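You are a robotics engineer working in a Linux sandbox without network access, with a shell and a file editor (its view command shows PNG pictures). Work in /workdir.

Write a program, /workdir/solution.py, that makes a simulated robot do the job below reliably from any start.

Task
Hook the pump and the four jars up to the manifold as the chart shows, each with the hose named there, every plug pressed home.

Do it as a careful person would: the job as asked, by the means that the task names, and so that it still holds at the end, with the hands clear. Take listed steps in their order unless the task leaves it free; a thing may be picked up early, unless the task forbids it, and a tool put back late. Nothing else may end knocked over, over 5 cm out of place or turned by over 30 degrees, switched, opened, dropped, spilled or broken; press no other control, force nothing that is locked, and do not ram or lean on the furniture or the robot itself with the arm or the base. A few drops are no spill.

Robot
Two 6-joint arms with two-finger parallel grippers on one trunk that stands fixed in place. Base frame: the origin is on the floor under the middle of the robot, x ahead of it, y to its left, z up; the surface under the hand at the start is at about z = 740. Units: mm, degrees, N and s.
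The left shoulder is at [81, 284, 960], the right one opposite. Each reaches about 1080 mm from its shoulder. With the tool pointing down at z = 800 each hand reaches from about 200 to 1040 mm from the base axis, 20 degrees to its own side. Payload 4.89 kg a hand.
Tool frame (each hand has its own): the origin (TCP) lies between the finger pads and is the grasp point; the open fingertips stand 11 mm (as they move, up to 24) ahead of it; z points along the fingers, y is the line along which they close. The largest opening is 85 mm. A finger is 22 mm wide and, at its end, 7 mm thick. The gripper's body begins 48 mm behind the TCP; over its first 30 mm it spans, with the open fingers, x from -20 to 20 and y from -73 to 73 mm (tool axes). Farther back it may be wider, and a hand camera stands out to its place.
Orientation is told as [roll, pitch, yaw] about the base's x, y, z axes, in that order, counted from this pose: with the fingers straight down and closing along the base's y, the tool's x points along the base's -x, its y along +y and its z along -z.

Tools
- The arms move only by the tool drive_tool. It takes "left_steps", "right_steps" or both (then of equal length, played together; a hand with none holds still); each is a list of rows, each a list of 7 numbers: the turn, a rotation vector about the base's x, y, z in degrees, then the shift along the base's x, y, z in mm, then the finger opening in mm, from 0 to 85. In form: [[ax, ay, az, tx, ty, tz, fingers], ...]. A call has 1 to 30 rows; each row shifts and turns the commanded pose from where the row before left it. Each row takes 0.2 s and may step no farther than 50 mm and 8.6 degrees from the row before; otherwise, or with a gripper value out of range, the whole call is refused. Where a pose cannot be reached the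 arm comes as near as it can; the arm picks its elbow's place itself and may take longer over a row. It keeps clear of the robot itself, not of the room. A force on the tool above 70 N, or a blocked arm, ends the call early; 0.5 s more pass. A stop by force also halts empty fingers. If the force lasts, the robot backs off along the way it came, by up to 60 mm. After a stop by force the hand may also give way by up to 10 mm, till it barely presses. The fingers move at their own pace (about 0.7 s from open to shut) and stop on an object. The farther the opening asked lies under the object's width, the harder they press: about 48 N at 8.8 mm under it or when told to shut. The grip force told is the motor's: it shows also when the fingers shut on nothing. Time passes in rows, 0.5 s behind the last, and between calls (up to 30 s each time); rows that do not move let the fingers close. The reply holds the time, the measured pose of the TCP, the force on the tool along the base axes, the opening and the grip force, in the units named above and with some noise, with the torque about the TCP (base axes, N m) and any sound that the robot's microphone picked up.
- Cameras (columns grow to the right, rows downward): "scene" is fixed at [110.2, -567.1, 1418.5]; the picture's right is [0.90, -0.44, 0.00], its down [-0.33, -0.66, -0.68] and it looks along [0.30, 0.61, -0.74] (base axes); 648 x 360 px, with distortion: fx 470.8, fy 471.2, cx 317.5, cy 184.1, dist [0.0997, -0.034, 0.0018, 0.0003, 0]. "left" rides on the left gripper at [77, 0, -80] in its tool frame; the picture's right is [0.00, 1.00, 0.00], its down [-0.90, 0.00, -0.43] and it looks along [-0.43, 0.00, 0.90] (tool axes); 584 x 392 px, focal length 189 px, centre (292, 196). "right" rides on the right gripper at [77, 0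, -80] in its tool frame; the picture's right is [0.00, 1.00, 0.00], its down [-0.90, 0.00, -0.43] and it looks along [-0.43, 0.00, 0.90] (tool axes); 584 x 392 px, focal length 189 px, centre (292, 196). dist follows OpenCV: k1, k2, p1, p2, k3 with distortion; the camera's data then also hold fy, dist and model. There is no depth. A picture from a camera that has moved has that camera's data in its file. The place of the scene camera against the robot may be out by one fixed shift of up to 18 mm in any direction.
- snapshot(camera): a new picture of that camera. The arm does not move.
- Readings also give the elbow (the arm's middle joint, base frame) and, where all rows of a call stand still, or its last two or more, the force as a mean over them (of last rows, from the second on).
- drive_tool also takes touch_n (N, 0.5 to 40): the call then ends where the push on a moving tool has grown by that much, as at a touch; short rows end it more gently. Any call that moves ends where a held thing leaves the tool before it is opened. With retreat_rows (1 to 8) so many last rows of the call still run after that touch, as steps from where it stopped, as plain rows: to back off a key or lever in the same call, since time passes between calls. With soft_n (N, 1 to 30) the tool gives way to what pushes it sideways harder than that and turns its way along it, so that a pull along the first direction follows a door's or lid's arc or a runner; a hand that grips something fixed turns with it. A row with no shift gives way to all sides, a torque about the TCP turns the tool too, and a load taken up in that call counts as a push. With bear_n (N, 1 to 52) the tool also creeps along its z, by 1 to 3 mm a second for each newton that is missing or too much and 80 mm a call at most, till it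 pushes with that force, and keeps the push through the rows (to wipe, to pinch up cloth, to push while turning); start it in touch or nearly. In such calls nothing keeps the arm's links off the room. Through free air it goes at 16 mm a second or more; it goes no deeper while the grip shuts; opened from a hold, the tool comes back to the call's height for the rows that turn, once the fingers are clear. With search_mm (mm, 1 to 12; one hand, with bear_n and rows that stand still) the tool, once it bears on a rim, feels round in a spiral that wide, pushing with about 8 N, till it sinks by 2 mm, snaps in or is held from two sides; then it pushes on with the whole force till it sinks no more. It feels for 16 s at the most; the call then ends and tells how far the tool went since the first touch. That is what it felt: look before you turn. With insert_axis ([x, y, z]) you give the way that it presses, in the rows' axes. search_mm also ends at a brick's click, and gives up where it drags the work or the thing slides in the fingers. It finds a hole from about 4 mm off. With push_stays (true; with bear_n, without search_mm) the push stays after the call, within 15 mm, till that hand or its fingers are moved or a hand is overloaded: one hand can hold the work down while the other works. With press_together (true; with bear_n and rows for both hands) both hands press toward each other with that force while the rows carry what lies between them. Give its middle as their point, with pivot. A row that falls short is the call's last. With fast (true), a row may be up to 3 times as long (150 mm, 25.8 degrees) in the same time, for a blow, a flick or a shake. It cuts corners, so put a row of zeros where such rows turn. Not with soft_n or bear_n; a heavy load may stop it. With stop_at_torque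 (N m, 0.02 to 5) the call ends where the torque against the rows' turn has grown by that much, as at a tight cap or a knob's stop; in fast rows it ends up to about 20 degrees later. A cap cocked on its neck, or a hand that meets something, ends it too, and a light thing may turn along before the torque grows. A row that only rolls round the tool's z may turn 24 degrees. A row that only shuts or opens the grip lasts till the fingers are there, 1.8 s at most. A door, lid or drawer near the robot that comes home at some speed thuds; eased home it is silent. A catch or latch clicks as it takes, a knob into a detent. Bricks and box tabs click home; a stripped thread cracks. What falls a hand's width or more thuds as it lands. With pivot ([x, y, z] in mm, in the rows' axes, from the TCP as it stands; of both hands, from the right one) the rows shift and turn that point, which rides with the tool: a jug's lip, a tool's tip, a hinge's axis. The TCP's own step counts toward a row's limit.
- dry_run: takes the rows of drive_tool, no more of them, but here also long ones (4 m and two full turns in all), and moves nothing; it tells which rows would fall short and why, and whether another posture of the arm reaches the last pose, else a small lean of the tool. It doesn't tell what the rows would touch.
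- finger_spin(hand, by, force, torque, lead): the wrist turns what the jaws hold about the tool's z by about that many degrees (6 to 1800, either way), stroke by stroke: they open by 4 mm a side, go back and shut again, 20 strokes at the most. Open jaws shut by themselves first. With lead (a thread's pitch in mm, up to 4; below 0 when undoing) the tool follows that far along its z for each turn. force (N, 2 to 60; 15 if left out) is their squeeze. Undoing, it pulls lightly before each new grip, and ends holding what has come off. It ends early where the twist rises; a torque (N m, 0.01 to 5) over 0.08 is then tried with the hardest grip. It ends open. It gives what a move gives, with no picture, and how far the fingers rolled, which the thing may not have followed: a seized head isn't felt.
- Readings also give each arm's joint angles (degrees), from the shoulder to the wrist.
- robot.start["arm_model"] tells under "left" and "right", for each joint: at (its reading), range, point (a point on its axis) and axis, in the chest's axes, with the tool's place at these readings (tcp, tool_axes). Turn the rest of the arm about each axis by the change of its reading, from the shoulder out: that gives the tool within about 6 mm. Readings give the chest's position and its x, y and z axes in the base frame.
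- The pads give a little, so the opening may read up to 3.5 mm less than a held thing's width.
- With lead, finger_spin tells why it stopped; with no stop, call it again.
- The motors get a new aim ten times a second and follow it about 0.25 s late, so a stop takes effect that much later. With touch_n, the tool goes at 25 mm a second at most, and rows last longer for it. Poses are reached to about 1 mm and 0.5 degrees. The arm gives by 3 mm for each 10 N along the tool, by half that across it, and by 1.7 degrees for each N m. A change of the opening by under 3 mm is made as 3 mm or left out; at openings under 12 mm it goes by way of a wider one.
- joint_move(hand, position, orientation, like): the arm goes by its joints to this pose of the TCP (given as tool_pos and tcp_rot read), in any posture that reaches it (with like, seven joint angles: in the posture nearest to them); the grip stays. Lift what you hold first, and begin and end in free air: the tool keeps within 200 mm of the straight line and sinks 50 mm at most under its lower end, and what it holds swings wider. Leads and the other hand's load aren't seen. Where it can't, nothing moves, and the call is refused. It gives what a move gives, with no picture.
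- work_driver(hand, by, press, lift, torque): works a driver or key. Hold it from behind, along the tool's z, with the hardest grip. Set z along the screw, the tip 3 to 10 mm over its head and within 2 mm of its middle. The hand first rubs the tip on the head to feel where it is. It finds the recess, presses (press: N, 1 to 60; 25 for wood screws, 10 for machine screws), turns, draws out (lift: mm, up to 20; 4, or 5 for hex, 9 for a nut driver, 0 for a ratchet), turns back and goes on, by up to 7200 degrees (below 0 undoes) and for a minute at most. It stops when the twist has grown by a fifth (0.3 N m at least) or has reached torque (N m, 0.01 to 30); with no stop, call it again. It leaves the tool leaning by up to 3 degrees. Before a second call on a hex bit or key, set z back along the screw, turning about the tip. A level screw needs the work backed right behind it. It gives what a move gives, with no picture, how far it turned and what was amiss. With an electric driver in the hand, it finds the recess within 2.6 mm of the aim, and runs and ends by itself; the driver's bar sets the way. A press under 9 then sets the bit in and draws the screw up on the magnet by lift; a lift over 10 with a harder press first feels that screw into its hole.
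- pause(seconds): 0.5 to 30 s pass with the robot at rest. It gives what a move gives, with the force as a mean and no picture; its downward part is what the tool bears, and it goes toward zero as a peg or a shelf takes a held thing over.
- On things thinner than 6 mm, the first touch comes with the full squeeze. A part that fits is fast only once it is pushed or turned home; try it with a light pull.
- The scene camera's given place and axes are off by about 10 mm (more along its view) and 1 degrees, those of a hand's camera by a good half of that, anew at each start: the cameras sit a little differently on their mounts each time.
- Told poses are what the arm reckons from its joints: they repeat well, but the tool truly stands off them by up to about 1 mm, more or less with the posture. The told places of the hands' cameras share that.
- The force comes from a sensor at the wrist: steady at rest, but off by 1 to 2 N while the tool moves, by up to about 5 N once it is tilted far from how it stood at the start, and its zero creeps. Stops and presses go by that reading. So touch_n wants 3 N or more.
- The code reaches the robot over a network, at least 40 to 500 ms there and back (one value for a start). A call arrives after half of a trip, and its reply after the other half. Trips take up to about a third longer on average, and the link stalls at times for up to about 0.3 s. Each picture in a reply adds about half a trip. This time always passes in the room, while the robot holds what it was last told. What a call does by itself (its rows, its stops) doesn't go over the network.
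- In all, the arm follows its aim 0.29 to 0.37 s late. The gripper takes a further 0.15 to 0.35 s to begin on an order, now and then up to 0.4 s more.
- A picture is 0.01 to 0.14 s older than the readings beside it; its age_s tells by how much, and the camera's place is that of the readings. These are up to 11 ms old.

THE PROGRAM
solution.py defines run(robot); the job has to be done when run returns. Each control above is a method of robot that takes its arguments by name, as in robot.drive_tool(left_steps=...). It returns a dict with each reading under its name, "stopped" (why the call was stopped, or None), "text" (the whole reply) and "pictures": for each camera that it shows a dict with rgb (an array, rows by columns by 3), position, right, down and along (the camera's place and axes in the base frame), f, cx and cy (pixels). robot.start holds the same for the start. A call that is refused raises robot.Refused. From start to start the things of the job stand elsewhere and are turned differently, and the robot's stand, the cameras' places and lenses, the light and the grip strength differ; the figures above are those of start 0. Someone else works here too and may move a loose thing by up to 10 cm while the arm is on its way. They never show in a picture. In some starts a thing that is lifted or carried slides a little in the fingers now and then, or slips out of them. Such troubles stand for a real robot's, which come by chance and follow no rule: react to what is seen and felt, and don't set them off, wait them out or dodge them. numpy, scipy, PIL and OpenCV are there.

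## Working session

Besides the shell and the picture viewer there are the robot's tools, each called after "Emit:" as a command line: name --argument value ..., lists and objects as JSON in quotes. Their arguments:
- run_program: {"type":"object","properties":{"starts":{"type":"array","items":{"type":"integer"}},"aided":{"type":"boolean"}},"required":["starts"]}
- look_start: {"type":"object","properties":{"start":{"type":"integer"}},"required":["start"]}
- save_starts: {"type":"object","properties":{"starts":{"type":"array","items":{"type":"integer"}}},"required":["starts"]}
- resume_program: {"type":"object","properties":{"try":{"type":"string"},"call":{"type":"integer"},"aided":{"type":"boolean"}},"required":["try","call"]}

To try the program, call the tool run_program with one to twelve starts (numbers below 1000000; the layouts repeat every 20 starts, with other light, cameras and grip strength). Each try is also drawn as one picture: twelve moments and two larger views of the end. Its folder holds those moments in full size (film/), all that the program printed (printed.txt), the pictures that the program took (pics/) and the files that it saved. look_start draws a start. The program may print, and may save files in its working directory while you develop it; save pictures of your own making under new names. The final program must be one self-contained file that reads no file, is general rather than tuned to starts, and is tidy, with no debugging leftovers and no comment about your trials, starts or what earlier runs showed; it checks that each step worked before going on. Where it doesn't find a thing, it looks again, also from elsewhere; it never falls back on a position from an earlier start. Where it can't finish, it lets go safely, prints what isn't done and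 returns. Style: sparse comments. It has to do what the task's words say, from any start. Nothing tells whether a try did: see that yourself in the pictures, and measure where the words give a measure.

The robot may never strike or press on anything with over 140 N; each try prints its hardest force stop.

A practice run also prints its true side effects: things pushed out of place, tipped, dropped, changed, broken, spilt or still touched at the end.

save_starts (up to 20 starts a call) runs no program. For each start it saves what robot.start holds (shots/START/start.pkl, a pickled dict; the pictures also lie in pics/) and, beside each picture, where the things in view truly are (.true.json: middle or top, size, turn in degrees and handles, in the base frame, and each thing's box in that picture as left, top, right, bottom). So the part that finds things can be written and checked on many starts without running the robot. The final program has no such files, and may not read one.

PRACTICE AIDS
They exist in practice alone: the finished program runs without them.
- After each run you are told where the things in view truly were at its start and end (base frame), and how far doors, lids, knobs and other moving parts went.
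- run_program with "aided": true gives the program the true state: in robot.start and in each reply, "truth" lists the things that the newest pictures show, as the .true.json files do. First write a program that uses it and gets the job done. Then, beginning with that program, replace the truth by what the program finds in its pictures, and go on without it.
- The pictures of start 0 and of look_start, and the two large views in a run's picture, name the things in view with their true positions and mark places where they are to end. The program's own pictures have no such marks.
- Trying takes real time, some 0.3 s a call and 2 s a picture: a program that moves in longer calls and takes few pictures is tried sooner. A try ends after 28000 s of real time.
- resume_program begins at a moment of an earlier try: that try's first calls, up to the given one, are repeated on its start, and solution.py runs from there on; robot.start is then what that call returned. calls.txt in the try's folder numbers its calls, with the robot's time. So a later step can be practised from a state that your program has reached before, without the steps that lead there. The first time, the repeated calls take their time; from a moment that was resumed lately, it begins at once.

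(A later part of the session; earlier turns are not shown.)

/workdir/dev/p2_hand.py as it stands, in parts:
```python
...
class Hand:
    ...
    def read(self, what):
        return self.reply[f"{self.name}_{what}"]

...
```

Emit:
run_program --starts '[108,110,111,112,116,117,118,119,106,115]'

```text
start 108: the program ran to its end; ended at 760 s after 433 calls; force stops 0; side effects: none; picture: runs/013_start108/film.png
truly, at the start (base frame, mm): black hose middle [514.0, 591.0, 753.0]; black hose plug middle [411.0, 614.0, 756.0], turned 35.0 degrees; black hose plug middle [410.0, 576.0, 756.0], turned -40.0 degrees; yellow hose middle [551.0, 666.0, 752.0]; yellow hose plug middle [414.0, 690.0, 756.0], turned 11.0 degrees; yellow hose plug middle [413.0, 652.0, 756.0], turned -16.0 degrees; red hose middle [548.0, -25.0, 752.0]; red hose plug middle [409.0, -13.0, 756.0], turned 12.0 degrees; red hose plug middle [410.0, -51.0, 756.0], turned -7.0 degrees; blue hose middle [551.0, -104.0, 752.0]; blue hose plug middle [412.0, -91.0, 756.0], turned 13.0 degrees; blue hose plug middle [414.0, -128.0, 756.0], turned -11.0 degrees; green hose middle [544.0, 54.0, 752.0]; green hose plug middle [405.0, 65.0, 756.0], turned 16.0 degrees; green hose plug middle [407.0, 27.0, 756.0], turned -8.0 degrees; peas jar with adapter middle [604.0, 181.0, 825.0], turned -90.0 degrees
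truly, at the end (base frame, mm): black hose middle [495.0, 408.0, 908.0]; black hose plug middle [490.0, 465.0, 820.0], turned 121.0 degrees; black hose plug middle [479.0, 370.0, 792.0], turned -142.0 degrees; yellow hose middle [508.0, 381.0, 907.0]; yellow hose plug middle [479.0, 214.0, 792.0], turned 141.0 degrees; yellow hose plug middle [604.0, 469.0, 904.0], turned -112.0 degrees; red hose middle [536.0, 407.0, 934.0]; red hose plug middle [479.0, 318.0, 792.0], turned -160.0 degrees; red hose plug middle [604.0, 373.0, 904.0], turned -70.0 degrees; blue hose middle [583.0, 257.0, 884.0]; blue hose plug middle [479.0, 162.0, 792.0], turned 180.0 degrees; blue hose plug middle [604.0, 277.0, 904.0], turned -1.0 degrees; green hose middle [599.0, 237.0, 899.0]; green hose plug middle [479.0, 266.0, 792.0], turned 180.0 degrees; green hose plug middle [604.0, 181.0, 904.0], turned -20.0 degrees
All ten plugs have snapped home.
troubles []

start 110: the program ran to its end; ended at 585 s after 436 calls; force stops 0; side effects: none; picture: runs/013_start110/film.png
truly, at the start (base frame, mm): black hose middle [437.0, 511.0, 753.0]; black hose plug middle [332.0, 520.0, 756.0], turned 42.0 degrees; black hose plug middle [335.0, 482.0, 756.0], turned -32.0 degrees; yellow hose middle [464.0, 590.0, 752.0]; yellow hose plug middle [325.0, 596.0, 756.0], turned 19.0 degrees; yellow hose plug middle [329.0, 558.0, 756.0], turned -8.0 degrees; red hose middle [475.0, -124.0, 752.0]; red hose plug middle [336.0, -111.0, 756.0], turned 12.0 degrees; red hose plug middle [337.0, -149.0, 756.0], turned -8.0 degrees; blue hose middle [478.0, -203.0, 752.0]; blue hose plug middle [339.0, -189.0, 756.0], turned 13.0 degrees; blue hose plug middle [340.0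, -227.0, 756.0], turned -11.0 degrees; green hose middle [471.0, -45.0, 752.0]; green hose plug middle [333.0, -33.0, 756.0], turned 16.0 degrees; green hose plug middle [334.0, -71.0, 756.0], turned -8.0 degrees; corn jar with adapter middle [554.0, 369.0, 825.0], turned -90.0 degrees
truly, at the end (base frame, mm): black hose middle [450.0, 307.0, 907.0]; black hose plug middle [440.0, 365.0, 821.0], turned 120.0 degrees; black hose plug middle [429.0, 270.0, 792.0], turned -141.0 degrees; yellow hose middle [456.0, 279.0, 906.0]; yellow hose plug middle [429.0, 115.0, 792.0], turned 122.0 degrees; yellow hose plug middle [553.0, 370.0, 904.0], turned -108.0 degrees; red hose middle [492.0, 297.0, 946.0]; red hose plug middle [429.0, 218.0, 792.0], turned -180.0 degrees; red hose plug middle [554.0, 273.0, 905.0], turned -76.0 degrees; blue hose middle [461.0, 186.0, 907.0]; blue hose plug middle [429.0, 63.0, 792.0], turned 179.0 degrees; blue hose plug middle [554.0, 177.0, 904.0], turned 6.0 degrees; green hose middle [508.0, 150.0, 921.0]; green hose plug middle [429.0, 166.0, 792.0], turned -180.0 degrees; green hose plug middle [553.0, 81.0, 904.0], turned -21.0 degrees
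All ten plugs have snapped home.
troubles []

start 111: the program ran to its end; ended at 666 s after 426 calls; force stops 0; side effects: none; picture: runs/013_start111/film.png
truly, at the start (base frame, mm): black hose middle [434.0, 461.0, 753.0]; black hose plug middle [329.0, 475.0, 756.0], turned 40.0 degrees; black hose plug middle [331.0, 437.0, 756.0], turned -34.0 degrees; yellow hose middle [464.0, 539.0, 752.0]; yellow hose plug middle [325.0, 551.0, 756.0], turned 16.0 degrees; yellow hose plug middle [327.0, 513.0, 756.0], turned -11.0 degrees; red hose middle [502.0, -179.0, 752.0]; red hose plug middle [363.0, -170.0, 756.0], turned 14.0 degrees; red hose plug middle [365.0, -208.0, 756.0], turned -6.0 degrees; blue hose middle [507.0, -258.0, 752.0]; blue hose plug middle [368.0, -248.0, 756.0], turned 15.0 degrees; blue hose plug middle [371.0, -286.0, 756.0], turned -9.0 degrees; green hose middle [496.0, -100.0, 752.0]; green hose plug middle [357.0, -92.0, 756.0], turned 17.0 degrees; green hose plug middle [360.0, -130.0, 756.0], turned -7.0 degrees; corn jar with adapter middle [554.0, 320.0, 825.0], turned -87.0 degrees
truly, at the end (base frame, mm): black hose middle [453.0, 252.0, 907.0]; black hose plug middle [440.0, 310.0, 820.0], turned 122.0 degrees; black hose plug middle [434.0, 215.0, 792.0], turned -158.0 degrees; yellow hose middle [462.0, 224.0, 908.0]; yellow hose plug middle [441.0, 59.0, 792.0], turned 124.0 degrees; yellow hose plug middle [554.0, 319.0, 904.0], turned -105.0 degrees; red hose middle [494.0, 244.0, 946.0]; red hose plug middle [436.0, 163.0, 792.0], turned -177.0 degrees; red hose plug middle [558.0, 223.0, 905.0], turned -68.0 degrees; blue hose middle [469.0, 134.0, 905.0]; blue hose plug middle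 [443.0, 8.0, 792.0], turned -178.0 degrees; blue hose plug middle [562.0, 128.0, 904.0], turned 2.0 degrees; green hose middle [519.0, 99.0, 921.0]; green hose plug middle [438.0, 111.0, 792.0], turned -178.0 degrees; green hose plug middle [567.0, 32.0, 904.0], turned -19.0 degrees; long hose board middle [478.0, -181.0, 744.0], turned -86.0 degrees
All ten plugs have snapped home.
troubles []

start 112: the program ran to its end; ended at 1490 s after 931 calls; force stops 0; side effects: vac jar beans tipped; picture: runs/013_start112/film.png
truly, at the start (base frame, mm): black hose middle [498.0, 561.0, 753.0]; black hose plug middle [393.0, 574.0, 756.0], turned 40.0 degrees; black hose plug middle [396.0, 536.0, 756.0], turned -34.0 degrees; yellow hose middle [527.0, 639.0, 752.0]; yellow hose plug middle [389.0, 650.0, 756.0], turned 17.0 degrees; yellow hose plug middle [391.0, 612.0, 756.0], turned -10.0 degrees; red hose middle [536.0, -80.0, 752.0]; red hose plug middle [398.0, -61.0, 756.0], turned 10.0 degrees; red hose plug middle [398.0, -99.0, 756.0], turned -10.0 degrees; blue hose middle [536.0, -159.0, 752.0]; blue hose plug middle [398.0, -139.0, 756.0], turned 10.0 degrees; blue hose plug middle [398.0, -177.0, 756.0], turned -13.0 degrees; green hose middle [536.0, -1.0, 752.0]; green hose plug middle [398.0, 17.0, 756.0], turned 13.0 degrees; green hose plug middle [398.0, -21.0, 756.0], turned -11.0 degrees; peas jar with adapter middle [604.0, 131.0, 825.0], turned -90.0 degrees
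truly, at the end (base frame, mm): black hose middle [535.0, 358.0, 883.0]; black hose plug middle [490.0, 415.0, 821.0], turned 123.0 degrees; black hose plug middle [479.0, 320.0, 792.0], turned -142.0 degrees; yellow hose middle [504.0, 331.0, 891.0]; yellow hose plug middle [479.0, 164.0, 792.0], turned 122.0 degrees; yellow hose plug middle [604.0, 419.0, 904.0], turned -104.0 degrees; red hose middle [610.0, 357.0, 861.0]; red hose plug middle [479.0, 268.0, 793.0], turned -169.0 degrees; red hose plug middle [664.0, 336.0, 785.0], turned -86.0 degrees; blue hose middle [513.0, 238.0, 904.0]; blue hose plug middle [479.0, 112.0, 792.0], turned -180.0 degrees; blue hose plug middle [604.0, 228.0, 904.0], turned -1.0 degrees; green hose middle [599.0, 187.0, 900.0]; green hose plug middle [479.0, 216.0, 792.0], turned 180.0 degrees; green hose plug middle [605.0, 132.0, 904.0], turned -21.0 degrees; beans jar with adapter middle [586.0, 319.0, 809.0], turned -82.0 degrees
CRASH RuntimeError('too many troubles')
troubles ["c322 t498 p50 TROUBLE text=the red plug doesn't find the beans jar", "c419 t658 p63 TROUBLE text=the red plug doesn't find the beans jar", 'c547 t864 p101 TROUBLE text=no loose red plug is to be seen', 'c652 t1021 p134 TROUBLE text=no loose red plug is to be seen', 'c856 t1361 p182 TROUBLE text=no loose red plug is to be seen']

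start 116: the program ran to its end; ended at 672 s after 456 calls; force stops 0; side effects: none; picture: runs/013_start116/film.png
truly, at the start (base frame, mm): black hose middle [457.0, 548.0, 753.0]; black hose plug middle [352.0, 559.0, 756.0], turned 41.0 degrees; black hose plug middle [355.0, 521.0, 756.0], turned -33.0 degrees; yellow hose middle [486.0, 626.0, 752.0]; yellow hose plug middle [347.0, 635.0, 756.0], turned 17.0 degrees; yellow hose plug middle [349.0, 597.0, 756.0], turned -10.0 degrees; red hose middle [488.0, -101.0, 752.0]; red hose plug middle [354.0, -63.0, 756.0], turned 2.0 degrees; red hose plug middle [348.0, -101.0, 756.0], turned -18.0 degrees; blue hose middle [477.0, -179.0, 752.0]; blue hose plug middle [343.0, -140.0, 756.0], turned 2.0 degrees; blue hose plug middle [338.0, -178.0, 756.0], turned -21.0 degrees; green hose middle [499.0, -23.0, 752.0]; green hose plug middle [365.0, 14.0, 756.0], turned 5.0 degrees; green hose plug middle [359.0, -23.0, 756.0], turned -19.0 degrees; peas jar with adapter middle [554.0, 131.0, 825.0], turned -90.0 degrees
truly, at the end (base frame, mm): black hose middle [438.0, 358.0, 909.0]; black hose plug middle [440.0, 415.0, 820.0], turned 142.0 degrees; black hose plug middle [429.0, 320.0, 792.0], turned -141.0 degrees; yellow hose middle [455.0, 327.0, 905.0]; yellow hose plug middle [429.0, 164.0, 792.0], turned 132.0 degrees; yellow hose plug middle [554.0, 419.0, 904.0], turned -107.0 degrees; red hose middle [474.0, 345.0, 953.0]; red hose plug middle [429.0, 268.0, 792.0], turned -170.0 degrees; red hose plug middle [554.0, 323.0, 905.0], turned -70.0 degrees; blue hose middle [461.0, 237.0, 907.0]; blue hose plug middle [429.0, 112.0, 793.0], turned -179.0 degrees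; blue hose plug middle [554.0, 227.0, 904.0], turned -1.0 degrees; green hose middle [509.0, 201.0, 923.0]; green hose plug middle [429.0, 216.0, 792.0], turned -180.0 degrees; green hose plug middle [554.0, 131.0, 904.0], turned -20.0 degrees
All ten plugs have snapped home.
troubles []

start 117: the program ran to its end; ended at 660 s after 436 calls; force stops 0; side effects: none; picture: runs/013_start117/film.png
truly, at the start (base frame, mm): black hose middle [463.0, 505.0, 753.0]; black hose plug middle [357.0, 511.0, 756.0], turned 44.0 degrees; black hose plug middle [362.0, 473.0, 756.0], turned -31.0 degrees; yellow hose middle [487.0, 584.0, 752.0]; yellow hose plug middle [349.0, 587.0, 756.0], turned 20.0 degrees; yellow hose plug middle [353.0, 549.0, 756.0], turned -7.0 degrees; red hose middle [491.0, -161.0, 752.0]; red hose plug middle [357.0, -122.0, 756.0], turned 1.0 degrees; red hose plug middle [352.0, -159.0, 756.0], turned -18.0 degrees; blue hose middle [480.0, -239.0, 752.0]; blue hose plug middle [346.0, -199.0, 756.0], turned 2.0 degrees; blue hose plug middle [340.0, -236.0, 756.0], turned -22.0 degrees; green hose middle [503.0, -82.0, 752.0]; green hose plug middle [369.0, -44.0, 756.0], turned 5.0 degrees; green hose plug middle [363.0, -82.0, 756.0], turned -19.0 degrees; corn jar with adapter middle [554.0, 369.0, 825.0], turned -90.0 degrees
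truly, at the end (base frame, mm): black hose middle [448.0, 307.0, 908.0]; black hose plug middle [440.0, 365.0, 820.0], turned 121.0 degrees; black hose plug middle [429.0, 270.0, 792.0], turned -141.0 degrees; yellow hose middle [458.0, 278.0, 909.0]; yellow hose plug middle [429.0, 114.0, 792.0], turned 121.0 degrees; yellow hose plug middle [553.0, 369.0, 904.0], turned -109.0 degrees; red hose middle [489.0, 305.0, 934.0]; red hose plug middle [429.0, 218.0, 792.0], turned 180.0 degrees; blue hose middle [462.0, 186.0, 907.0]; blue hose plug middle [429.0, 62.0, 792.0], turned -179.0 degrees; green hose middle [512.0, 150.0, 917.0]; green hose plug middle [429.0, 166.0, 792.0], turned 180.0 degrees; green hose plug middle [554.0, 81.0, 904.0], turned -20.0 degrees
All ten plugs have snapped home.
troubles []

start 118: the program ran to its end; ended at 627 s after 461 calls; force stops 0; side effects: none; picture: runs/013_start118/film.png
truly, at the start (base frame, mm): black hose middle [524.0, 523.0, 753.0]; black hose plug middle [419.0, 523.0, 756.0], turned 47.0 degrees; black hose plug middle [425.0, 485.0, 756.0], turned -27.0 degrees; yellow hose middle [544.0, 603.0, 752.0]; yellow hose plug middle [405.0, 598.0, 756.0], turned 24.0 degrees; yellow hose plug middle [412.0, 560.0, 756.0], turned -4.0 degrees; red hose middle [543.0, -162.0, 752.0]; red hose plug middle [410.0, -118.0, 756.0], turned -1.0 degrees; red hose plug middle [403.0, -156.0, 756.0], turned -20.0 degrees; blue hose middle [528.0, -239.0, 752.0]; blue hose plug middle [396.0, -195.0, 756.0], turned 0.0 degrees; blue hose plug middle [389.0, -232.0, 756.0], turned -24.0 degrees; green hose middle [557.0, -84.0, 752.0]; green hose plug middle [424.0, -41.0, 756.0], turned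 3.0 degrees; green hose plug middle [417.0, -79.0, 756.0], turned -21.0 degrees; corn jar with adapter middle [588.0, 367.0, 825.0], turned -90.0 degrees
truly, at the end (base frame, mm): black hose middle [488.0, 305.0, 906.0]; black hose plug middle [474.0, 364.0, 820.0], turned 122.0 degrees; black hose plug middle [463.0, 269.0, 792.0], turned -151.0 degrees; yellow hose middle [497.0, 266.0, 913.0]; yellow hose plug middle [462.0, 114.0, 792.0], turned 121.0 degrees; yellow hose plug middle [588.0, 367.0, 904.0], turned -109.0 degrees; red hose middle [579.0, 263.0, 902.0]; red hose plug middle [462.0, 217.0, 792.0], turned 178.0 degrees; red hose plug middle [587.0, 272.0, 904.0], turned -12.0 degrees; blue hose middle [494.0, 187.0, 898.0]; blue hose plug middle [461.0, 62.0, 792.0], turned 179.0 degrees; blue hose plug middle [587.0, 176.0, 904.0], turned -1.0 degrees; green hose middle [575.0, 152.0, 925.0]; green hose plug middle [462.0, 165.0, 792.0], turned 178.0 degrees; green hose plug middle [587.0, 80.0, 904.0], turned -47.0 degrees
All ten plugs have snapped home.
troubles []

start 119: the program ran to its end; ended at 604 s after 454 calls; force stops 0; side effects: none; picture: runs/013_start119/film.png
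truly, at the start (base frame, mm): black hose middle [590.0, 491.0, 753.0]; black hose plug middle [486.0, 476.0, 756.0], turned 55.0 degrees; black hose plug middle [498.0, 440.0, 756.0], turned -19.0 degrees; yellow hose middle [598.0, 574.0, 752.0]; yellow hose plug middle [462.0, 548.0, 756.0], turned 32.0 degrees; yellow hose plug middle [474.0, 512.0, 756.0], turned 5.0 degrees; red hose middle [601.0, -190.0, 752.0]; red hose plug middle [465.0, -160.0, 756.0], turned 5.0 degrees; red hose plug middle [462.0, -198.0, 756.0], turned -15.0 degrees; blue hose middle [595.0, -269.0, 752.0]; blue hose plug middle [459.0, -238.0, 756.0], turned 6.0 degrees; blue hose plug middle [456.0, -276.0, 756.0], turned -18.0 degrees; green hose middle [607.0, -111.0, 752.0]; green hose plug middle [471.0, -82.0, 756.0], turned 9.0 degrees; green hose plug middle [468.0, -120.0, 756.0], turned -15.0 degrees; corn jar with adapter middle [654.0, 319.0, 825.0], turned -90.0 degrees
truly, at the end (base frame, mm): black hose middle [554.0, 255.0, 906.0]; black hose plug middle [540.0, 315.0, 820.0], turned 119.0 degrees; black hose plug middle [529.0, 220.0, 792.0], turned -171.0 degrees; yellow hose middle [561.0, 215.0, 912.0]; yellow hose plug middle [529.0, 64.0, 792.0], turned 121.0 degrees; yellow hose plug middle [654.0, 319.0, 904.0], turned -109.0 degrees; red hose middle [624.0, 203.0, 897.0]; red hose plug middle [529.0, 168.0, 792.0], turned -179.0 degrees; red hose plug middle [654.0, 223.0, 904.0], turned -8.0 degrees; blue hose middle [563.0, 138.0, 903.0]; blue hose plug middle [529.0, 12.0, 792.0], turned -180.0 degrees; blue hose plug middle [654.0, 127.0, 904.0], turned 0.0 degrees; green hose middle [612.0, 101.0, 921.0]; green hose plug middle [529.0, 116.0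, 792.0], turned -179.0 degrees; green hose plug middle [654.0, 31.0, 904.0], turned -20.0 degrees
All ten plugs have snapped home.
troubles []

start 106: the program ran to its end; ended at 823 s after 544 calls; force stops 0; side effects: none; picture: runs/013_start106/film.png
truly, at the start (base frame, mm): black hose middle [414.0, 550.0, 753.0]; black hose plug middle [309.0, 560.0, 756.0], turned 42.0 degrees; black hose plug middle [312.0, 522.0, 756.0], turned -32.0 degrees; yellow hose middle [441.0, 629.0, 752.0]; yellow hose plug middle [302.0, 636.0, 756.0], turned 19.0 degrees; yellow hose plug middle [305.0, 598.0, 756.0], turned -8.0 degrees; red hose middle [453.0, -94.0, 752.0]; red hose plug middle [314.0, -75.0, 756.0], turned 9.0 degrees; red hose plug middle [314.0, -113.0, 756.0], turned -10.0 degrees; blue hose middle [452.0, -173.0, 752.0]; blue hose plug middle [314.0, -153.0, 756.0], turned 10.0 degrees; blue hose plug middle [314.0, -191.0, 756.0], turned -13.0 degrees; green hose middle [453.0, -15.0, 752.0]; green hose plug middle [315.0, 3.0, 756.0], turned 13.0 degrees; green hose plug middle [315.0, -35.0, 756.0], turned -11.0 degrees; peas jar with adapter middle [504.0, 131.0, 825.0], turned -90.0 degrees
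truly, at the end (base frame, mm): black hose middle [400.0, 358.0, 907.0]; black hose plug middle [390.0, 415.0, 820.0], turned 132.0 degrees; black hose plug middle [379.0, 320.0, 792.0], turned -122.0 degrees; yellow hose middle [407.0, 330.0, 903.0]; yellow hose plug middle [379.0, 165.0, 793.0], turned 120.0 degrees; yellow hose plug middle [504.0, 419.0, 904.0], turned -107.0 degrees; red hose middle [445.0, 350.0, 943.0]; red hose plug middle [379.0, 268.0, 792.0], turned -170.0 degrees; red hose plug middle [504.0, 323.0, 904.0], turned -71.0 degrees; blue hose middle [412.0, 238.0, 905.0]; blue hose plug middle [379.0, 112.0, 792.0], turned -180.0 degrees; blue hose plug middle [504.0, 227.0, 904.0], turned 0.0 degrees; green hose middle [460.0, 201.0, 921.0]; green hose plug middle [379.0, 216.0, 792.0], turned -179.0 degrees; green hose plug middle [503.0, 131.0, 904.0], turned -20.0 degrees
All ten plugs have snapped home.
troubles ['c265 t389 p40 TROUBLE text=the yellow plug fell out of the CORN port']

start 115: the program ran to its end; ended at 564 s after 415 calls; force stops 0; side effects: none; picture: runs/013_start115/film.png
truly, at the start (base frame, mm): black hose middle [473.0, 574.0, 753.0]; black hose plug middle [368.0, 566.0, 756.0], turned 52.0 degrees; black hose plug middle [378.0, 529.0, 756.0], turned -22.0 degrees; yellow hose middle [486.0, 656.0, 752.0]; yellow hose plug middle [348.0, 639.0, 756.0], turned 28.0 degrees; yellow hose plug middle [358.0, 602.0, 756.0], turned 1.0 degrees; red hose middle [508.0, -87.0, 752.0]; red hose plug middle [369.0, -71.0, 756.0], turned 11.0 degrees; red hose plug middle [370.0, -108.0, 756.0], turned -9.0 degrees; blue hose middle [509.0, -166.0, 752.0]; blue hose plug middle [371.0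, -148.0, 756.0], turned 12.0 degrees; blue hose plug middle [371.0, -186.0, 756.0], turned -12.0 degrees; green hose middle [506.0, -7.0, 752.0]; green hose plug middle [367.0, 7.0, 756.0], turned 14.0 degrees; green hose plug middle [368.0, -31.0, 756.0], turned -10.0 degrees; corn jar with adapter middle [535.0, 418.0, 825.0], turned -90.0 degrees
truly, at the end (base frame, mm): black hose middle [439.0, 355.0, 905.0]; black hose plug middle [421.0, 413.0, 820.0], turned 122.0 degrees; black hose plug middle [410.0, 318.0, 792.0], turned -131.0 degrees; yellow hose middle [447.0, 313.0, 912.0]; yellow hose plug middle [411.0, 162.0, 792.0], turned 130.0 degrees; yellow hose plug middle [535.0, 418.0, 904.0], turned -109.0 degrees; red hose middle [539.0, 280.0, 887.0]; red hose plug middle [411.0, 266.0, 792.0], turned -169.0 degrees; red hose plug middle [535.0, 322.0, 904.0], turned -69.0 degrees; blue hose middle [516.0, 207.0, 881.0]; blue hose plug middle [412.0, 110.0, 792.0], turned -179.0 degrees; blue hose plug middle [536.0, 226.0, 904.0], turned 1.0 degrees; green hose middle [536.0, 199.0, 917.0]; green hose plug middle [411.0, 214.0, 792.0], turned -179.0 degrees; green hose plug middle [536.0, 130.0, 904.0], turned -79.0 degrees
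All ten plugs have snapped home.
troubles []
```

```bash
cd /workdir; grep -n "" runs/013_start112/notes.txt | awk -F: '{print}' | grep -v " travel \| dry " | sed -n '/colour=red/,$p' | head -90 | cut -c1-230
```

```text
117:c223 t345 p42 found colour=red near=190 plugs=(([-138.3, -336.2, 16.0], 0.35, -0.0, 0.9), ([-138.2, -374.0, 16.0], -0.02, -0.0, 0.89), ([-7.4, -383.0, 8.0], -19.0, -0.0, 0.26))
119:c226 t352 p42 grasp cost=9.8 tilt=50 yaw=0.35
120:c227 t352 p43 pregrasp d=[0.55, -0.14, 0.0] turn=-0.12 dip=-0.0 q=0.9
121:c228 t355 p43 down miss=[0.6, 0.6, -1.1, -0.1, 0.2] plug=([399.3, -60.9, 757.1], -0.0)
123:c232 t365 p43 seat port=BEANS port turn=10.0 pitch=-40.0 cost=8.6
124:c233 t365 p44 hole off=[-0.29, -0.14] opening=18.4
125:c236 t372 p44 touch tap=(0, 0) off=[-0.2, 0.0, 8.7, -0.2, -0.2] f=[0.2, 0.4, -0.1]
126:c237 t373 p44 press off=[463.3, 265.3, 12.0] f=[-0.2, -1.4, 5.3] heard=None
127:c238 t374 p44 press off=[463.0, 265.1, 9.8] f=[-1.0, -3.2, 9.9] heard=None
128:c239 t375 p44 press off=[462.9, 265.1, 8.8] f=[-1.4, -3.0, 15.1] heard=None
129:c240 t376 p44 press off=[462.5, 265.0, 7.4] f=[-1.7, -3.9, 19.8] heard=None
130:c241 t377 p44 press off=[462.5, 265.0, 5.6] f=[-3.2, -3.5, 24.1] heard=None
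131:c242 t378 p44 press off=[462.1, 264.8, 3.0] f=[-1.1, -3.0, 26.1] heard=snap
132:c246 t386 p45 seated port=BEANS port stands=True snapped=True pic=False
136:c256 t398 p48 found colour=red near=190 plugs=(([-148.6, -367.0, 16.0], 68.8, -0.0, 0.83), ([-15.6, -206.0, 62.6], -145.2, -1.7, 0.36), ([-156.1, -375.8, 36.9], 66.8, -12.1, 0.31))
138:c259 t406 p48 grasp cost=6.6 tilt=50 yaw=68.8
139:c260 t406 p49 pregrasp d=[0.04, 0.63, 0.0] turn=0.7 dip=-0.0 q=0.92
140:c261 t409 p49 down miss=[0.0, 0.5, 0.52, -0.55, 0.0] plug=([392.4, -96.6, 757.1], -0.0)
142:c266 t422 p49 seat port=beans jar turn=110.0 pitch=-40.0 cost=2.0
143:c267 t422 p50 hole off=[-0.02, -0.55] opening=18.4
144:c270 t430 p50 touch tap=(0, 0) off=[-0.3, 0.3, 6.7, 0.4, 0.0] f=[-0.2, 0.2, -4.0]
145:c271 t431 p50 press off=[609.9, 307.0, 12.0] f=[-0.5, -0.8, 3.0] heard=None
146:c272 t432 p50 press off=[610.0, 306.8, 11.0] f=[-1.1, -1.2, 9.7] heard=None
147:c273 t433 p50 press off=[610.1, 306.6, 10.1] f=[-1.6, -0.8, 13.1] heard=None
148:c276 t438 p50 touch tap=(3, 0) off=[-0.8, 2.1, 5.6, -0.1, 0.4] f=[0.9, -1.2, 0.0]
149:c277 t439 p50 press off=[609.4, 308.6, 11.9] f=[1.4, -2.3, 6.2] heard=None
150:c278 t440 p50 press off=[609.7, 308.0, 11.7] f=[1.3, -4.3, 12.1] heard=None
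151:c279 t441 p50 press off=[610.0, 307.9, 11.1] f=[-0.1, -5.2, 16.2] heard=None
152:c282 t446 p50 touch tap=(-3, 0) off=[0.7, -2.0, 4.9, -0.5, -0.1] f=[-0.2, 0.9, -4.9]
153:c283 t447 p50 press off=[610.8, 305.2, 11.7] f=[-1.3, 2.1, 2.8] heard=None
154:c284 t448 p50 press off=[610.6, 305.4, 11.2] f=[-1.5, 2.7, 9.9] heard=None
155:c285 t449 p50 press off=[610.8, 305.3, 11.1] f=[-3.9, -0.1, 14.7] heard=None
156:c288 t454 p50 touch tap=(6, 0) off=[-2.2, 5.8, 6.1, -0.4, 0.7] f=[0.2, -0.4, -5.1]
157:c289 t455 p50 press off=[609.0, 311.2, 11.7] f=[0.4, -2.0, 2.8] heard=None
158:c290 t456 p50 press off=[608.8, 310.8, 11.5] f=[1.4, -3.6, 10.7] heard=None
159:c291 t457 p50 press off=[609.7, 310.0, 11.2] f=[0.9, -4.3, 14.1] heard=None
160:c294 t461 p50 touch tap=(-6, 0) off=[1.4, -4.2, 5.8, 0.0, 0.2] f=[0.0, 1.4, -5.5]
161:c295 t462 p50 press off=[611.5, 302.1, 11.8] f=[-1.0, 2.6, 2.5] heard=None
162:c296 t464 p50 press off=[611.3, 303.4, 11.3] f=[-1.7, 3.4, 10.0] heard=None
163:c297 t465 p50 press off=[610.9, 303.7, 10.9] f=[-1.9, 4.5, 13.8] heard=None
164:c300 t469 p50 touch tap=(0, 3) off=[-2.4, -1.1, 5.8, -0.1, 0.7] f=[1.1, 0.0, -5.5]
165:c301 t470 p50 press off=[608.2, 305.5, 11.7] f=[2.2, 0.8, 2.3] heard=None
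166:c302 t472 p50 press off=[608.7, 305.4, 11.0] f=[3.4, 1.6, 9.1] heard=None
167:c303 t473 p50 press off=[609.5, 305.3, 10.6] f=[3.9, 2.1, 16.0] heard=None
168:c306 t478 p50 touch tap=(0, -3) off=[2.0, 1.7, 5.6, -0.4, 0.3] f=[-0.1, -0.2, -5.6]
169:c307 t478 p50 press off=[612.3, 307.8, 11.6] f=[-2.1, -2.0, 3.6] heard=None
170:c308 t480 p50 press off=[612.0, 307.0, 11.3] f=[-3.2, -2.7, 10.9] heard=None
171:c309 t481 p50 press off=[611.7, 306.6, 11.0] f=[-4.0, -3.1, 14.4] heard=None
172:c312 t485 p50 touch tap=(9, 0) off=[-2.8, 9.1, 7.2, -0.2, 0.4] f=[0.2, -0.4, -5.5]
173:c313 t486 p50 press off=[607.9, 315.4, 11.8] f=[0.1, -2.1, 3.1] heard=None
174:c314 t488 p50 press off=[608.6, 314.9, 11.5] f=[0.8, -2.9, 9.3] heard=None
175:c315 t489 p50 press off=[608.8, 313.9, 11.3] f=[0.6, -3.9, 14.5] heard=None
176:c318 t493 p50 touch tap=(-9, 0) off=[2.1, -7.1, 7.1, -0.3, 0.3] f=[-0.6, 1.6, -5.7]
177:c319 t494 p50 press off=[612.7, 299.6, 11.8] f=[-1.7, 2.7, 3.2] heard=None
178:c320 t495 p50 press off=[611.8, 300.1, 11.3] f=[-1.3, 3.6, 10.2] heard=None
179:c321 t496 p50 press off=[612.2, 301.0, 10.3] f=[-1.7, 4.3, 14.5] heard=None
180:c322 t498 p50 TROUBLE text=the red plug doesn't find the beans jar
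185:c338 t533 p53 calibrated n=13 views=3 origin=[543.2, 275.3, 740.8] yaw=0.15 fix=[-0.3, -3.0, 6.5, -0.2, 0.7, 0.2]
189:c347 t544 p56 found colour=red near=190 plugs=(([-65.5, -10.0, 58.9], -90.1, 76.9, 0.45), ([-30.3, 74.8, 22.0], 125.2, -0.0, 0.31), ([-21.9, 12.3, 61.7], -72.1, -0.65, 0.28))
192:c353 t554 p58 found colour=red near=125 plugs=(([-67.3, 103.6, 113.3], 71.0, 10.8, 0.33), ([-28.4, 88.8, 109.3], 77.7, -1.9, 0.29), ([-64.3, 20.6, 101.4], -42.1, -18.6, 0.28))
196:c362 t568 p61 found colour=red near=125 plugs=(([-57.8, 1.8, 173.0], -169.2, 75.7, 0.43))
198:c365 t576 p61 grasp cost=6.2 tilt=55 yaw=-349.2
199:c366 t576 p62 pregrasp d=[2.4, 1.3, 0.2] turn=-20.1 dip=81.3 q=0.71
200:c367 t580 p62 down miss=[0.05, 0.86, -0.04, 0.12, -0.08] plug=([487.0, 277.5, 908.0], 76.8)
202:c372 t593 p62 seat port=beans jar turn=110.0 pitch=-35.0 cost=3.9
203:c373 t593 p63 hole off=None opening=16.3
204:c376 t599 p63 touch tap=(0, 0) off=[0.4, -0.5, 21.3, 0.1, 0.2] f=[-0.1, -0.8, 1.5]
205:c377 t600 p63 press off=[609.5, 306.7, 11.4] f=[1.0, -1.6, 9.3] heard=None
206:c378 t601 p63 press off=[609.9, 306.2, 11.3] f=[0.5, -3.0, 14.2] heard=None
207:c381 t605 p63 touch tap=(3, 0) off=[-1.3, 3.4, 21.8, -0.1, 0.2] f=[0.0, -0.1, 1.2]
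208:c382 t606 p63 press off=[607.6, 311.5, 11.8] f=[-1.1, -2.1, 9.5] heard=None
209:c383 t608 p63 press off=[607.7, 311.2, 11.7] f=[-0.2, -2.9, 14.4] heard=None
210:c386 t612 p63 touch tap=(-3, 0) off=[0.8, -2.3, 20.6, 0.0, 0.3] f=[0.2, -0.1, 1.5]
211:c387 t613 p63 press off=[610.2, 304.7, 11.6] f=[0.6, -2.8, 9.1] heard=None
212:c388 t614 p63 press off=[610.6, 303.7, 11.3] f=[1.1, -4.1, 14.2] heard=None
213:c391 t618 p63 touch tap=(6, 0) off=[-2.1, 5.1, 22.9, -0.4, 0.1] f=[0.7, -1.4, 1.3]
214:c392 t619 p63 press off=[607.4, 313.8, 11.7] f=[1.2, -2.7, 8.1] heard=None
215:c393 t620 p63 press off=[607.8, 313.3, 11.5] f=[1.5, -3.7, 13.7] heard=None
216:c396 t626 p63 touch tap=(-6, 0) off=[2.1, -4.3, 4.3, 0.1, 0.0] f=[0.2, 0.1, 1.2]
217:c397 t627 p63 press off=[610.4, 303.7, 12.0] f=[0.4, 1.0, 9.6] heard=None
218:c398 t628 p63 press off=[610.7, 304.2, 11.7] f=[0.0, 2.4, 15.7] heard=None
219:c401 t633 p63 touch tap=(0, 3) off=[-2.1, -0.7, 4.5, 0.0, 0.5] f=[1.3, -0.3, 1.1]
220:c402 t634 p63 press off=[606.7, 307.2, 11.7] f=[2.7, -0.5, 8.5] heard=None
221:c403 t636 p63 press off=[607.4, 307.4, 11.3] f=[3.7, -0.6, 15.6] heard=None
222:c406 t641 p63 touch tap=(0, -3) off=[2.5, 1.3, 3.9, -0.1, 0.2] f=[0.5, -1.0, 1.0]
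223:c407 t642 p63 press off=[610.8, 309.2, 12.0] f=[-0.9, -2.2, 9.4] heard=None
224:c408 t643 p63 press off=[610.4, 308.7, 11.8] f=[-2.7, -2.2, 16.1] heard=None
225:c411 t648 p63 touch tap=(9, 0) off=[-2.7, 8.6, 5.4, -0.1, -0.1] f=[0.6, -1.7, 0.3]
226:c412 t649 p63 press off=[606.4, 316.6, 11.9] f=[0.5, -2.6, 6.5] heard=None
227:c413 t650 p63 press off=[606.7, 316.2, 11.9] f=[0.7, -4.5, 14.9] heard=None
```

View /workdir/runs/013_start112/film.png

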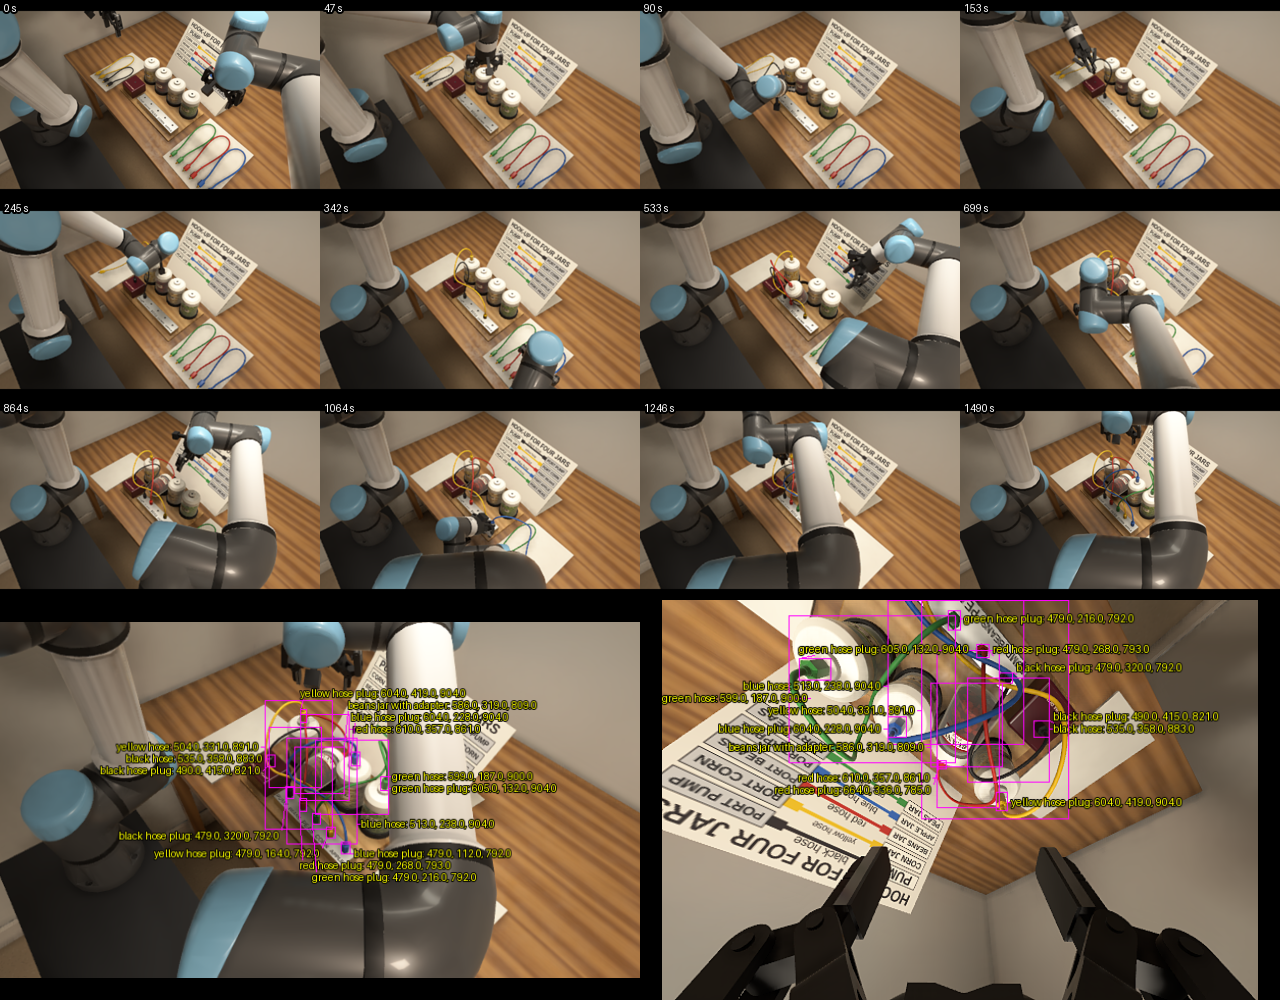

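```bash
cd /workdir; cat > dev/t_ent.py <<'E'
import glob,re,sys,numpy as np
rows=[]
for d in sorted(glob.glob('runs/01[1-9]_start*')+glob.glob('runs/02*_start*')):
    try: L=open(d+'/notes.txt').read().splitlines()
    except: continue
    port=None
    for i,l in enumerate(L):
        m=re.search(r' seat port=(.*?) turn=(\S+) pitch=(\S+)',l)
        if m: port=m.group(1); pitch=float(m.group(3))
        m=re.search(r' touch tap=\((-?\d+), (-?\d+)\) off=\[(.*?)\] f=\[(.*?)\]',l)
        if m:
            z=float(m.group(3).split(',')[2]); f=float(m.group(4).split(',')[2])
            pr=[]
            for k in L[i+1:]:
                mm=re.search(r' press off=\[(.*?)\] f=\[(.*?)\] heard=(\S+)',k)
                if not mm: break
                pr.append((float(mm.group(1).split(',')[2]),float(mm.group(2).split(',')[2]),mm.group(3)))
            if not pr: continue
            j=next((n for n,p in enumerate(pr) if p[1]>13),len(pr)-1)
            sn=next((p for p in pr if 'snap' in p[2]),None)
            rows.append((d[5:],port,(int(m.group(1)),int(m.group(2))),z,f,12-pr[j][0],z-(12-pr[j][0]),None if sn is None else z-(12-sn[0]),None if sn is None else sn[1],pitch))
first=[r for r in rows if r[2]==(0,0)]
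print(len(rows),len(first))
for name,k in (('touch z',3),('f',4),('sink',5),('z at 13N',6)):
    v=np.array([r[k] for r in first]); print(name,np.percentile(v,[0,1,5,25,50,75,95,99,100]).round(1))
v=np.array([r[7] for r in first if r[7] is not None]); print('snap z',len(v),np.percentile(v,[0,1,5,25,50,75,95,99,100]).round(1))
v=np.array([r[8] for r in first if r[7] is not None]); print('snap f',np.percentile(v,[0,1,5,25,50,75,95,99,100]).round(1))
print('small sink / other taps')
for r in rows:
    if (r[5]<2.5 or r[2]!=(0,0) or r[3]>11.5) and '112' not in r[0]: print(r[0],r[1],r[2],*[None if x is None else round(x,1) for x in r[3:]])
E
python dev/t_ent.py; grep -v " travel \| dry " runs/013_start106/notes.txt | sed -n '/port=CORN port turn/,/colour=red/p' | cut -c1-200
```

```text
297 248
touch z [ 5.9  6.5  7.5  8.4  9.2  9.9 11.1 11.6 21.3]
f [-4.9 -4.5 -3.4 -1.4 -0.5 -0.1  0.8  1.   1.5]
sink [0.1 0.2 1.7 3.1 3.6 4.  5.  5.8 6.8]
z at 13N [ 2.7  3.6  4.2  5.   5.5  6.1  8.2 11.1 20.6]
snap z 144 [-3.  -2.3 -1.2 -0.5 -0.2  0.4  1.4  2.1  2.3]
snap f [14.5 14.5 16.  20.7 22.8 25.7 28.7 31.1 32.6]
small sink / other taps
011_start15 CORN port (0, 0) 5.9 -4.3 1.0 4.9 None None -40.0
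011_start15 CORN port (3, 0) 10.4 0.7 6.4 4.0 -0.9 14.5 -40.0
011_start15 pump (0, 0) 11.7 0.3 0.1 11.6 None None -35.0
011_start15 pump (3, 0) 11.7 0.1 0.1 11.6 None None -35.0
011_start15 pump (-3, 0) 11.8 0.5 0.2 11.6 None None -35.0
011_start15 pump (6, 0) 10.2 -1.9 3.7 6.5 None None -35.0
011_start19 apple jar (0, 0) 11.4 -0.2 1.7 9.7 None None -40.0
011_start19 apple jar (3, 0) 13.4 0.0 5.5 7.9 None None -40.0
011_start5 PUMP port (0, 0) 6.9 -1.2 2.4 4.5 -0.4 22.6 -25.0
012_start20 corn jar (0, 0) 9.8 -0.4 1.7 8.1 None None -40.0
012_start20 corn jar (3, 0) 12.1 1.4 0.2 11.9 None None -40.0
012_start20 corn jar (-3, 0) 9.5 0.3 3.6 5.9 None None -40.0
012_start24 pump (0, 0) 9.4 -0.9 0.8 8.6 None None -45.0
012_start24 pump (3, 0) 10.5 0.4 4.1 6.4 None None -45.0
012_start26 pump (0, 0) 7.8 -3.8 2.3 5.5 None None -35.0
012_start26 corn jar (0, 0) 10.0 0.2 1.9 8.1 None None -40.0
012_start26 corn jar (3, 0) 12.1 1.1 0.3 11.8 None None -40.0
012_start26 corn jar (-3, 0) 10.6 -0.8 2.6 8.0 None None -40.0
012_start29 pump (0, 0) 8.8 -0.7 1.3 7.5 None None -30.0
012_start29 pump (3, 0) 11.0 0.2 5.2 5.8 None None -30.0
012_start29 beans jar (0, 0) 10.3 0.0 2.0 8.3 None None -40.0
012_start29 PEAS port (0, 0) 11.3 0.7 0.2 11.1 None None -45.0
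012_start29 PEAS port (3, 0) 11.1 0.2 0.2 10.9 None None -45.0
012_start29 PEAS port (-3, 0) 11.7 0.7 0.2 11.5 None None -45.0
012_start29 PEAS port (6, 0) 11.4 1.2 -0.1 11.5 None None -45.0
012_start29 PEAS port (-6, 0) 11.6 0.7 0.2 11.4 None None -45.0
012_start29 PEAS port (0, 3) 11.6 0.9 0.3 11.3 None None -45.0
012_start29 PEAS port (0, -3) 11.2 0.8 6.3 4.9 -0.1 18.6 -45.0
012_start34 pump (0, 0) 9.4 -3.0 2.4 7.0 None None -40.0
013_start106 pump (0, 0) 6.5 -3.8 1.6 4.9 None None -35.0
013_start106 pump (3, 0) 11.0 0.5 0.1 10.9 None None -35.0
013_start106 pump (-3, 0) 10.4 0.3 0.1 10.3 None None -35.0
013_start106 pump (6, 0) 11.3 0.4 0.1 11.2 None None -35.0
013_start106 pump (-6, 0) 11.1 0.1 0.2 10.9 None None -35.0
013_start106 pump (0, 3) 10.0 0.5 0.1 9.9 None None -35.0
013_start106 pump (0, -3) 11.0 -0.1 5.8 5.2 None None -35.0
013_start106 corn jar (0, 0) 9.7 0.2 1.8 7.9 None None -40.0
013_start106 corn jar (3, 0) 12.0 0.7 0.3 11.7 None None -40.0
013_start106 corn jar (-3, 0) 11.4 0.7 3.8 7.6 None None -40.0
013_start106 CORN port (0, 0) 12.0 0.9 2.4 9.6 None None -55.0
013_start108 pump (0, 0) 7.7 -1.4 1.8 5.9 None None -40.0
013_start108 pump (3, 0) 11.3 0.4 6.0 5.3 -0.1 25.6 -40.0
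013_start108 BEANS port (0, 0) 9.8 -0.2 1.8 8.0 None None -40.0
013_start108 BEANS port (3, 0) 10.2 -1.8 4.0 6.2 None None -40.0
013_start110 PEAS port (0, 0) 10.0 0.9 2.2 7.8 None None -50.0
013_start110 peas jar (0, 0) 9.1 0.6 0.2 8.9 None None -65.0
013_start110 peas jar (3, 0) 7.2 -2.1 4.5 2.7 -3.3 28.7 -65.0
013_start115 peas jar (0, 0) 11.1 0.9 0.1 11.0 None None -55.0
013_start115 peas jar (3, 0) 10.8 0.8 3.8 7.0 None None -55.0
013_start116 beans jar (0, 0) 8.2 0.8 2.1 6.1 None None -40.0
013_start116 apple jar (0, 0) 10.1 0.3 1.8 8.3 None None -40.0
013_start116 apple jar (3, 0) 12.0 0.3 5.7 6.3 None None -40.0
013_start117 CORN port (0, 0) 10.7 0.4 0.2 10.5 None None -40.0
013_start117 CORN port (3, 0) 7.9 -1.3 3.7 4.2 -1.6 21.5 -40.0
013_start118 beans jar (0, 0) 8.6 -1.1 2.3 6.3 None None -40.0
013_start118 peas jar (0, 0) 9.2 0.0 0.9 8.3 None None -50.0
013_start118 peas jar (3, 0) 11.5 0.5 0.3 11.2 None None -50.0
013_start118 peas jar (-3, 0) 11.1 0.5 3.1 8.0 None None -50.0
013_start119 CORN port (0, 0) 6.2 -3.9 2.0 4.2 0.2 17.3 -40.0
c224 t331 p38 seat port=CORN port turn=20.0 pitch=-40.0 cost=4.0
c225 t331 p39 hole off=[0.63, -0.02] opening=18.5
c228 t338 p39 touch tap=(0, 0) off=[0.0, -0.6, 9.0, 0.3, 0.0] f=[0.3, -0.2, -0.3]
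c229 t339 p39 press off=[361.6, 157.9, 11.7] f=[-1.1, 0.9, 9.6] heard=None
c230 t340 p39 press off=[361.6, 157.7, 8.9] f=[-1.1, 1.8, 10.3] heard=None
c231 t341 p39 press off=[361.4, 157.9, 8.4] f=[-2.0, -0.5, 16.1] heard=None
c232 t342 p39 press off=[361.0, 157.9, 7.4] f=[-2.9, 0.2, 26.7] heard=None
c233 t343 p39 press off=[360.9, 157.8, 6.7] f=[-2.6, 1.2, 32.7] heard=None
c238 t351 p39 shoulder off=[-0.5, 0.3, 6.7, -0.1, 0.2] stands=True
c239 t352 p39 press off=[371.0, 161.8, 11.1] f=[0.5, -0.4, 11.8] heard=None
c240 t354 p39 press off=[371.3, 161.3, 10.8] f=[-0.5, -0.6, 22.4] heard=None
c241 t354 p39 press off=[372.2, 161.1, 10.4] f=[1.9, -0.1, 32.1] heard=None
c242 t356 p39 press off=[372.2, 160.7, 10.1] f=[1.4, 0.1, 43.2] heard=None
c243 t357 p39 press off=[371.8, 160.0, 9.4] f=[0.6, 0.8, 55.0] heard=None
c249 t365 p39 shoulder off=[0.4, -0.2, 5.9, 0.0, 0.2] stands=True
c250 t366 p39 press off=[373.7, 162.1, 9.9] f=[-0.5, 0.6, 9.9] heard=None
c251 t368 p39 press off=[374.5, 162.0, 9.7] f=[1.9, 1.3, 19.6] heard=None
c252 t369 p39 press off=[373.4, 162.4, 1.5] f=[0.7, 0.9, 10.2] heard=None
c253 t370 p39 press off=[373.2, 162.3, 1.5] f=[-1.5, 1.7, 22.8] heard=None
c254 t372 p39 press off=[373.1, 162.3, 1.2] f=[-1.6, 0.2, 32.9] heard=None
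c255 t373 p39 press off=[373.5, 162.6, -5.8] f=[0.1, 1.7, 25.2] heard=None
c261 t382 p39 shoulder off=[-0.9, -0.8, -2.4, -0.4, -0.1] stands=False
c265 t389 p40 seated port=CORN port stands=False snapped=False pic=False
c265 t389 p40 TROUBLE text=the yellow plug fell out of the CORN port
c277 t408 p43 found colour=yellow near=190 plugs=(([-73.4, -15.0, 56.1], 95.3, 16.9, 0.79), ([-78.8, -9.0, 66.3], 85.6, 40.5, 0.37), ([-69.9, 36.0, 60.7], 100.5, 20.4, 0.33))
c280 t415 p43 grasp cost=49.2 tilt=35 yaw=95.3
c281 t415 p44 pregrasp d=[-0.1, 1.7, -2.4] turn=-1.8 dip=17.8 q=0.91
c282 t418 p44 down miss=[-0.08, -0.11, -0.7, -0.11, 0.06] plug=([369.3, 255.6, 794.6], 17.5)
c286 t428 p44 seat port=CORN port turn=10.0 pitch=-55.0 cost=3.8
c287 t428 p45 hole off=[0.74, -0.47] opening=18.5
c290 t434 p45 touch tap=(0, 0) off=[0.3, -0.3, 12.0, 0.8, -0.3] f=[-0.1, -0.6, 0.9]
c291 t435 p45 press off=[360.1, 160.5, 11.6] f=[4.1, -0.9, 12.0] heard=None
c292 t436 p45 press off=[359.9, 160.4, 9.6] f=[1.0, -2.4, 13.7] heard=None
c293 t437 p45 press off=[359.8, 160.2, 7.0] f=[2.3, -2.6, 18.5] heard=None
c294 t438 p45 press off=[359.4, 160.3, 5.9] f=[-0.8, -2.7, 27.6] heard=None
c295 t440 p45 press off=[359.0, 160.2, 4.8] f=[-0.1, -0.5, 32.8] heard=None
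c300 t447 p45 shoulder off=[-0.2, 0.1, 6.0, 0.1, 0.0] stands=True
c301 t448 p45 press off=[365.3, 162.3, 10.5] f=[0.3, 0.2, 10.8] heard=None
c302 t449 p45 press off=[364.8, 161.9, 10.1] f=[0.3, -0.9, 23.4] heard=None
c303 t450 p45 press off=[364.7, 161.8, 9.6] f=[-0.9, -2.5, 34.8] heard=None
c304 t452 p45 press off=[364.9, 161.1, 8.9] f=[0.5, -3.2, 46.6] heard=None
c305 t453 p45 press off=[364.4, 160.9, 6.5] f=[0.2, -0.8, 51.9] heard=None
c306 t454 p45 press off=[364.2, 160.5, 5.1] f=[0.1, -0.5, 53.6] heard=snap
c311 t462 p46 seated port=CORN port stands=True snapped=True pic=False
c322 t478 p49 found colour=red near=190 plugs=(([-121.4, -349.5, 16.0], 0.06, -0.0, 0.86), ([-121.3, -387.4, 16.0], -0.15, -0.0, 0.84), ([-132.7, -364.9, 52.0], -0.49, -0.0, 0.24))
```

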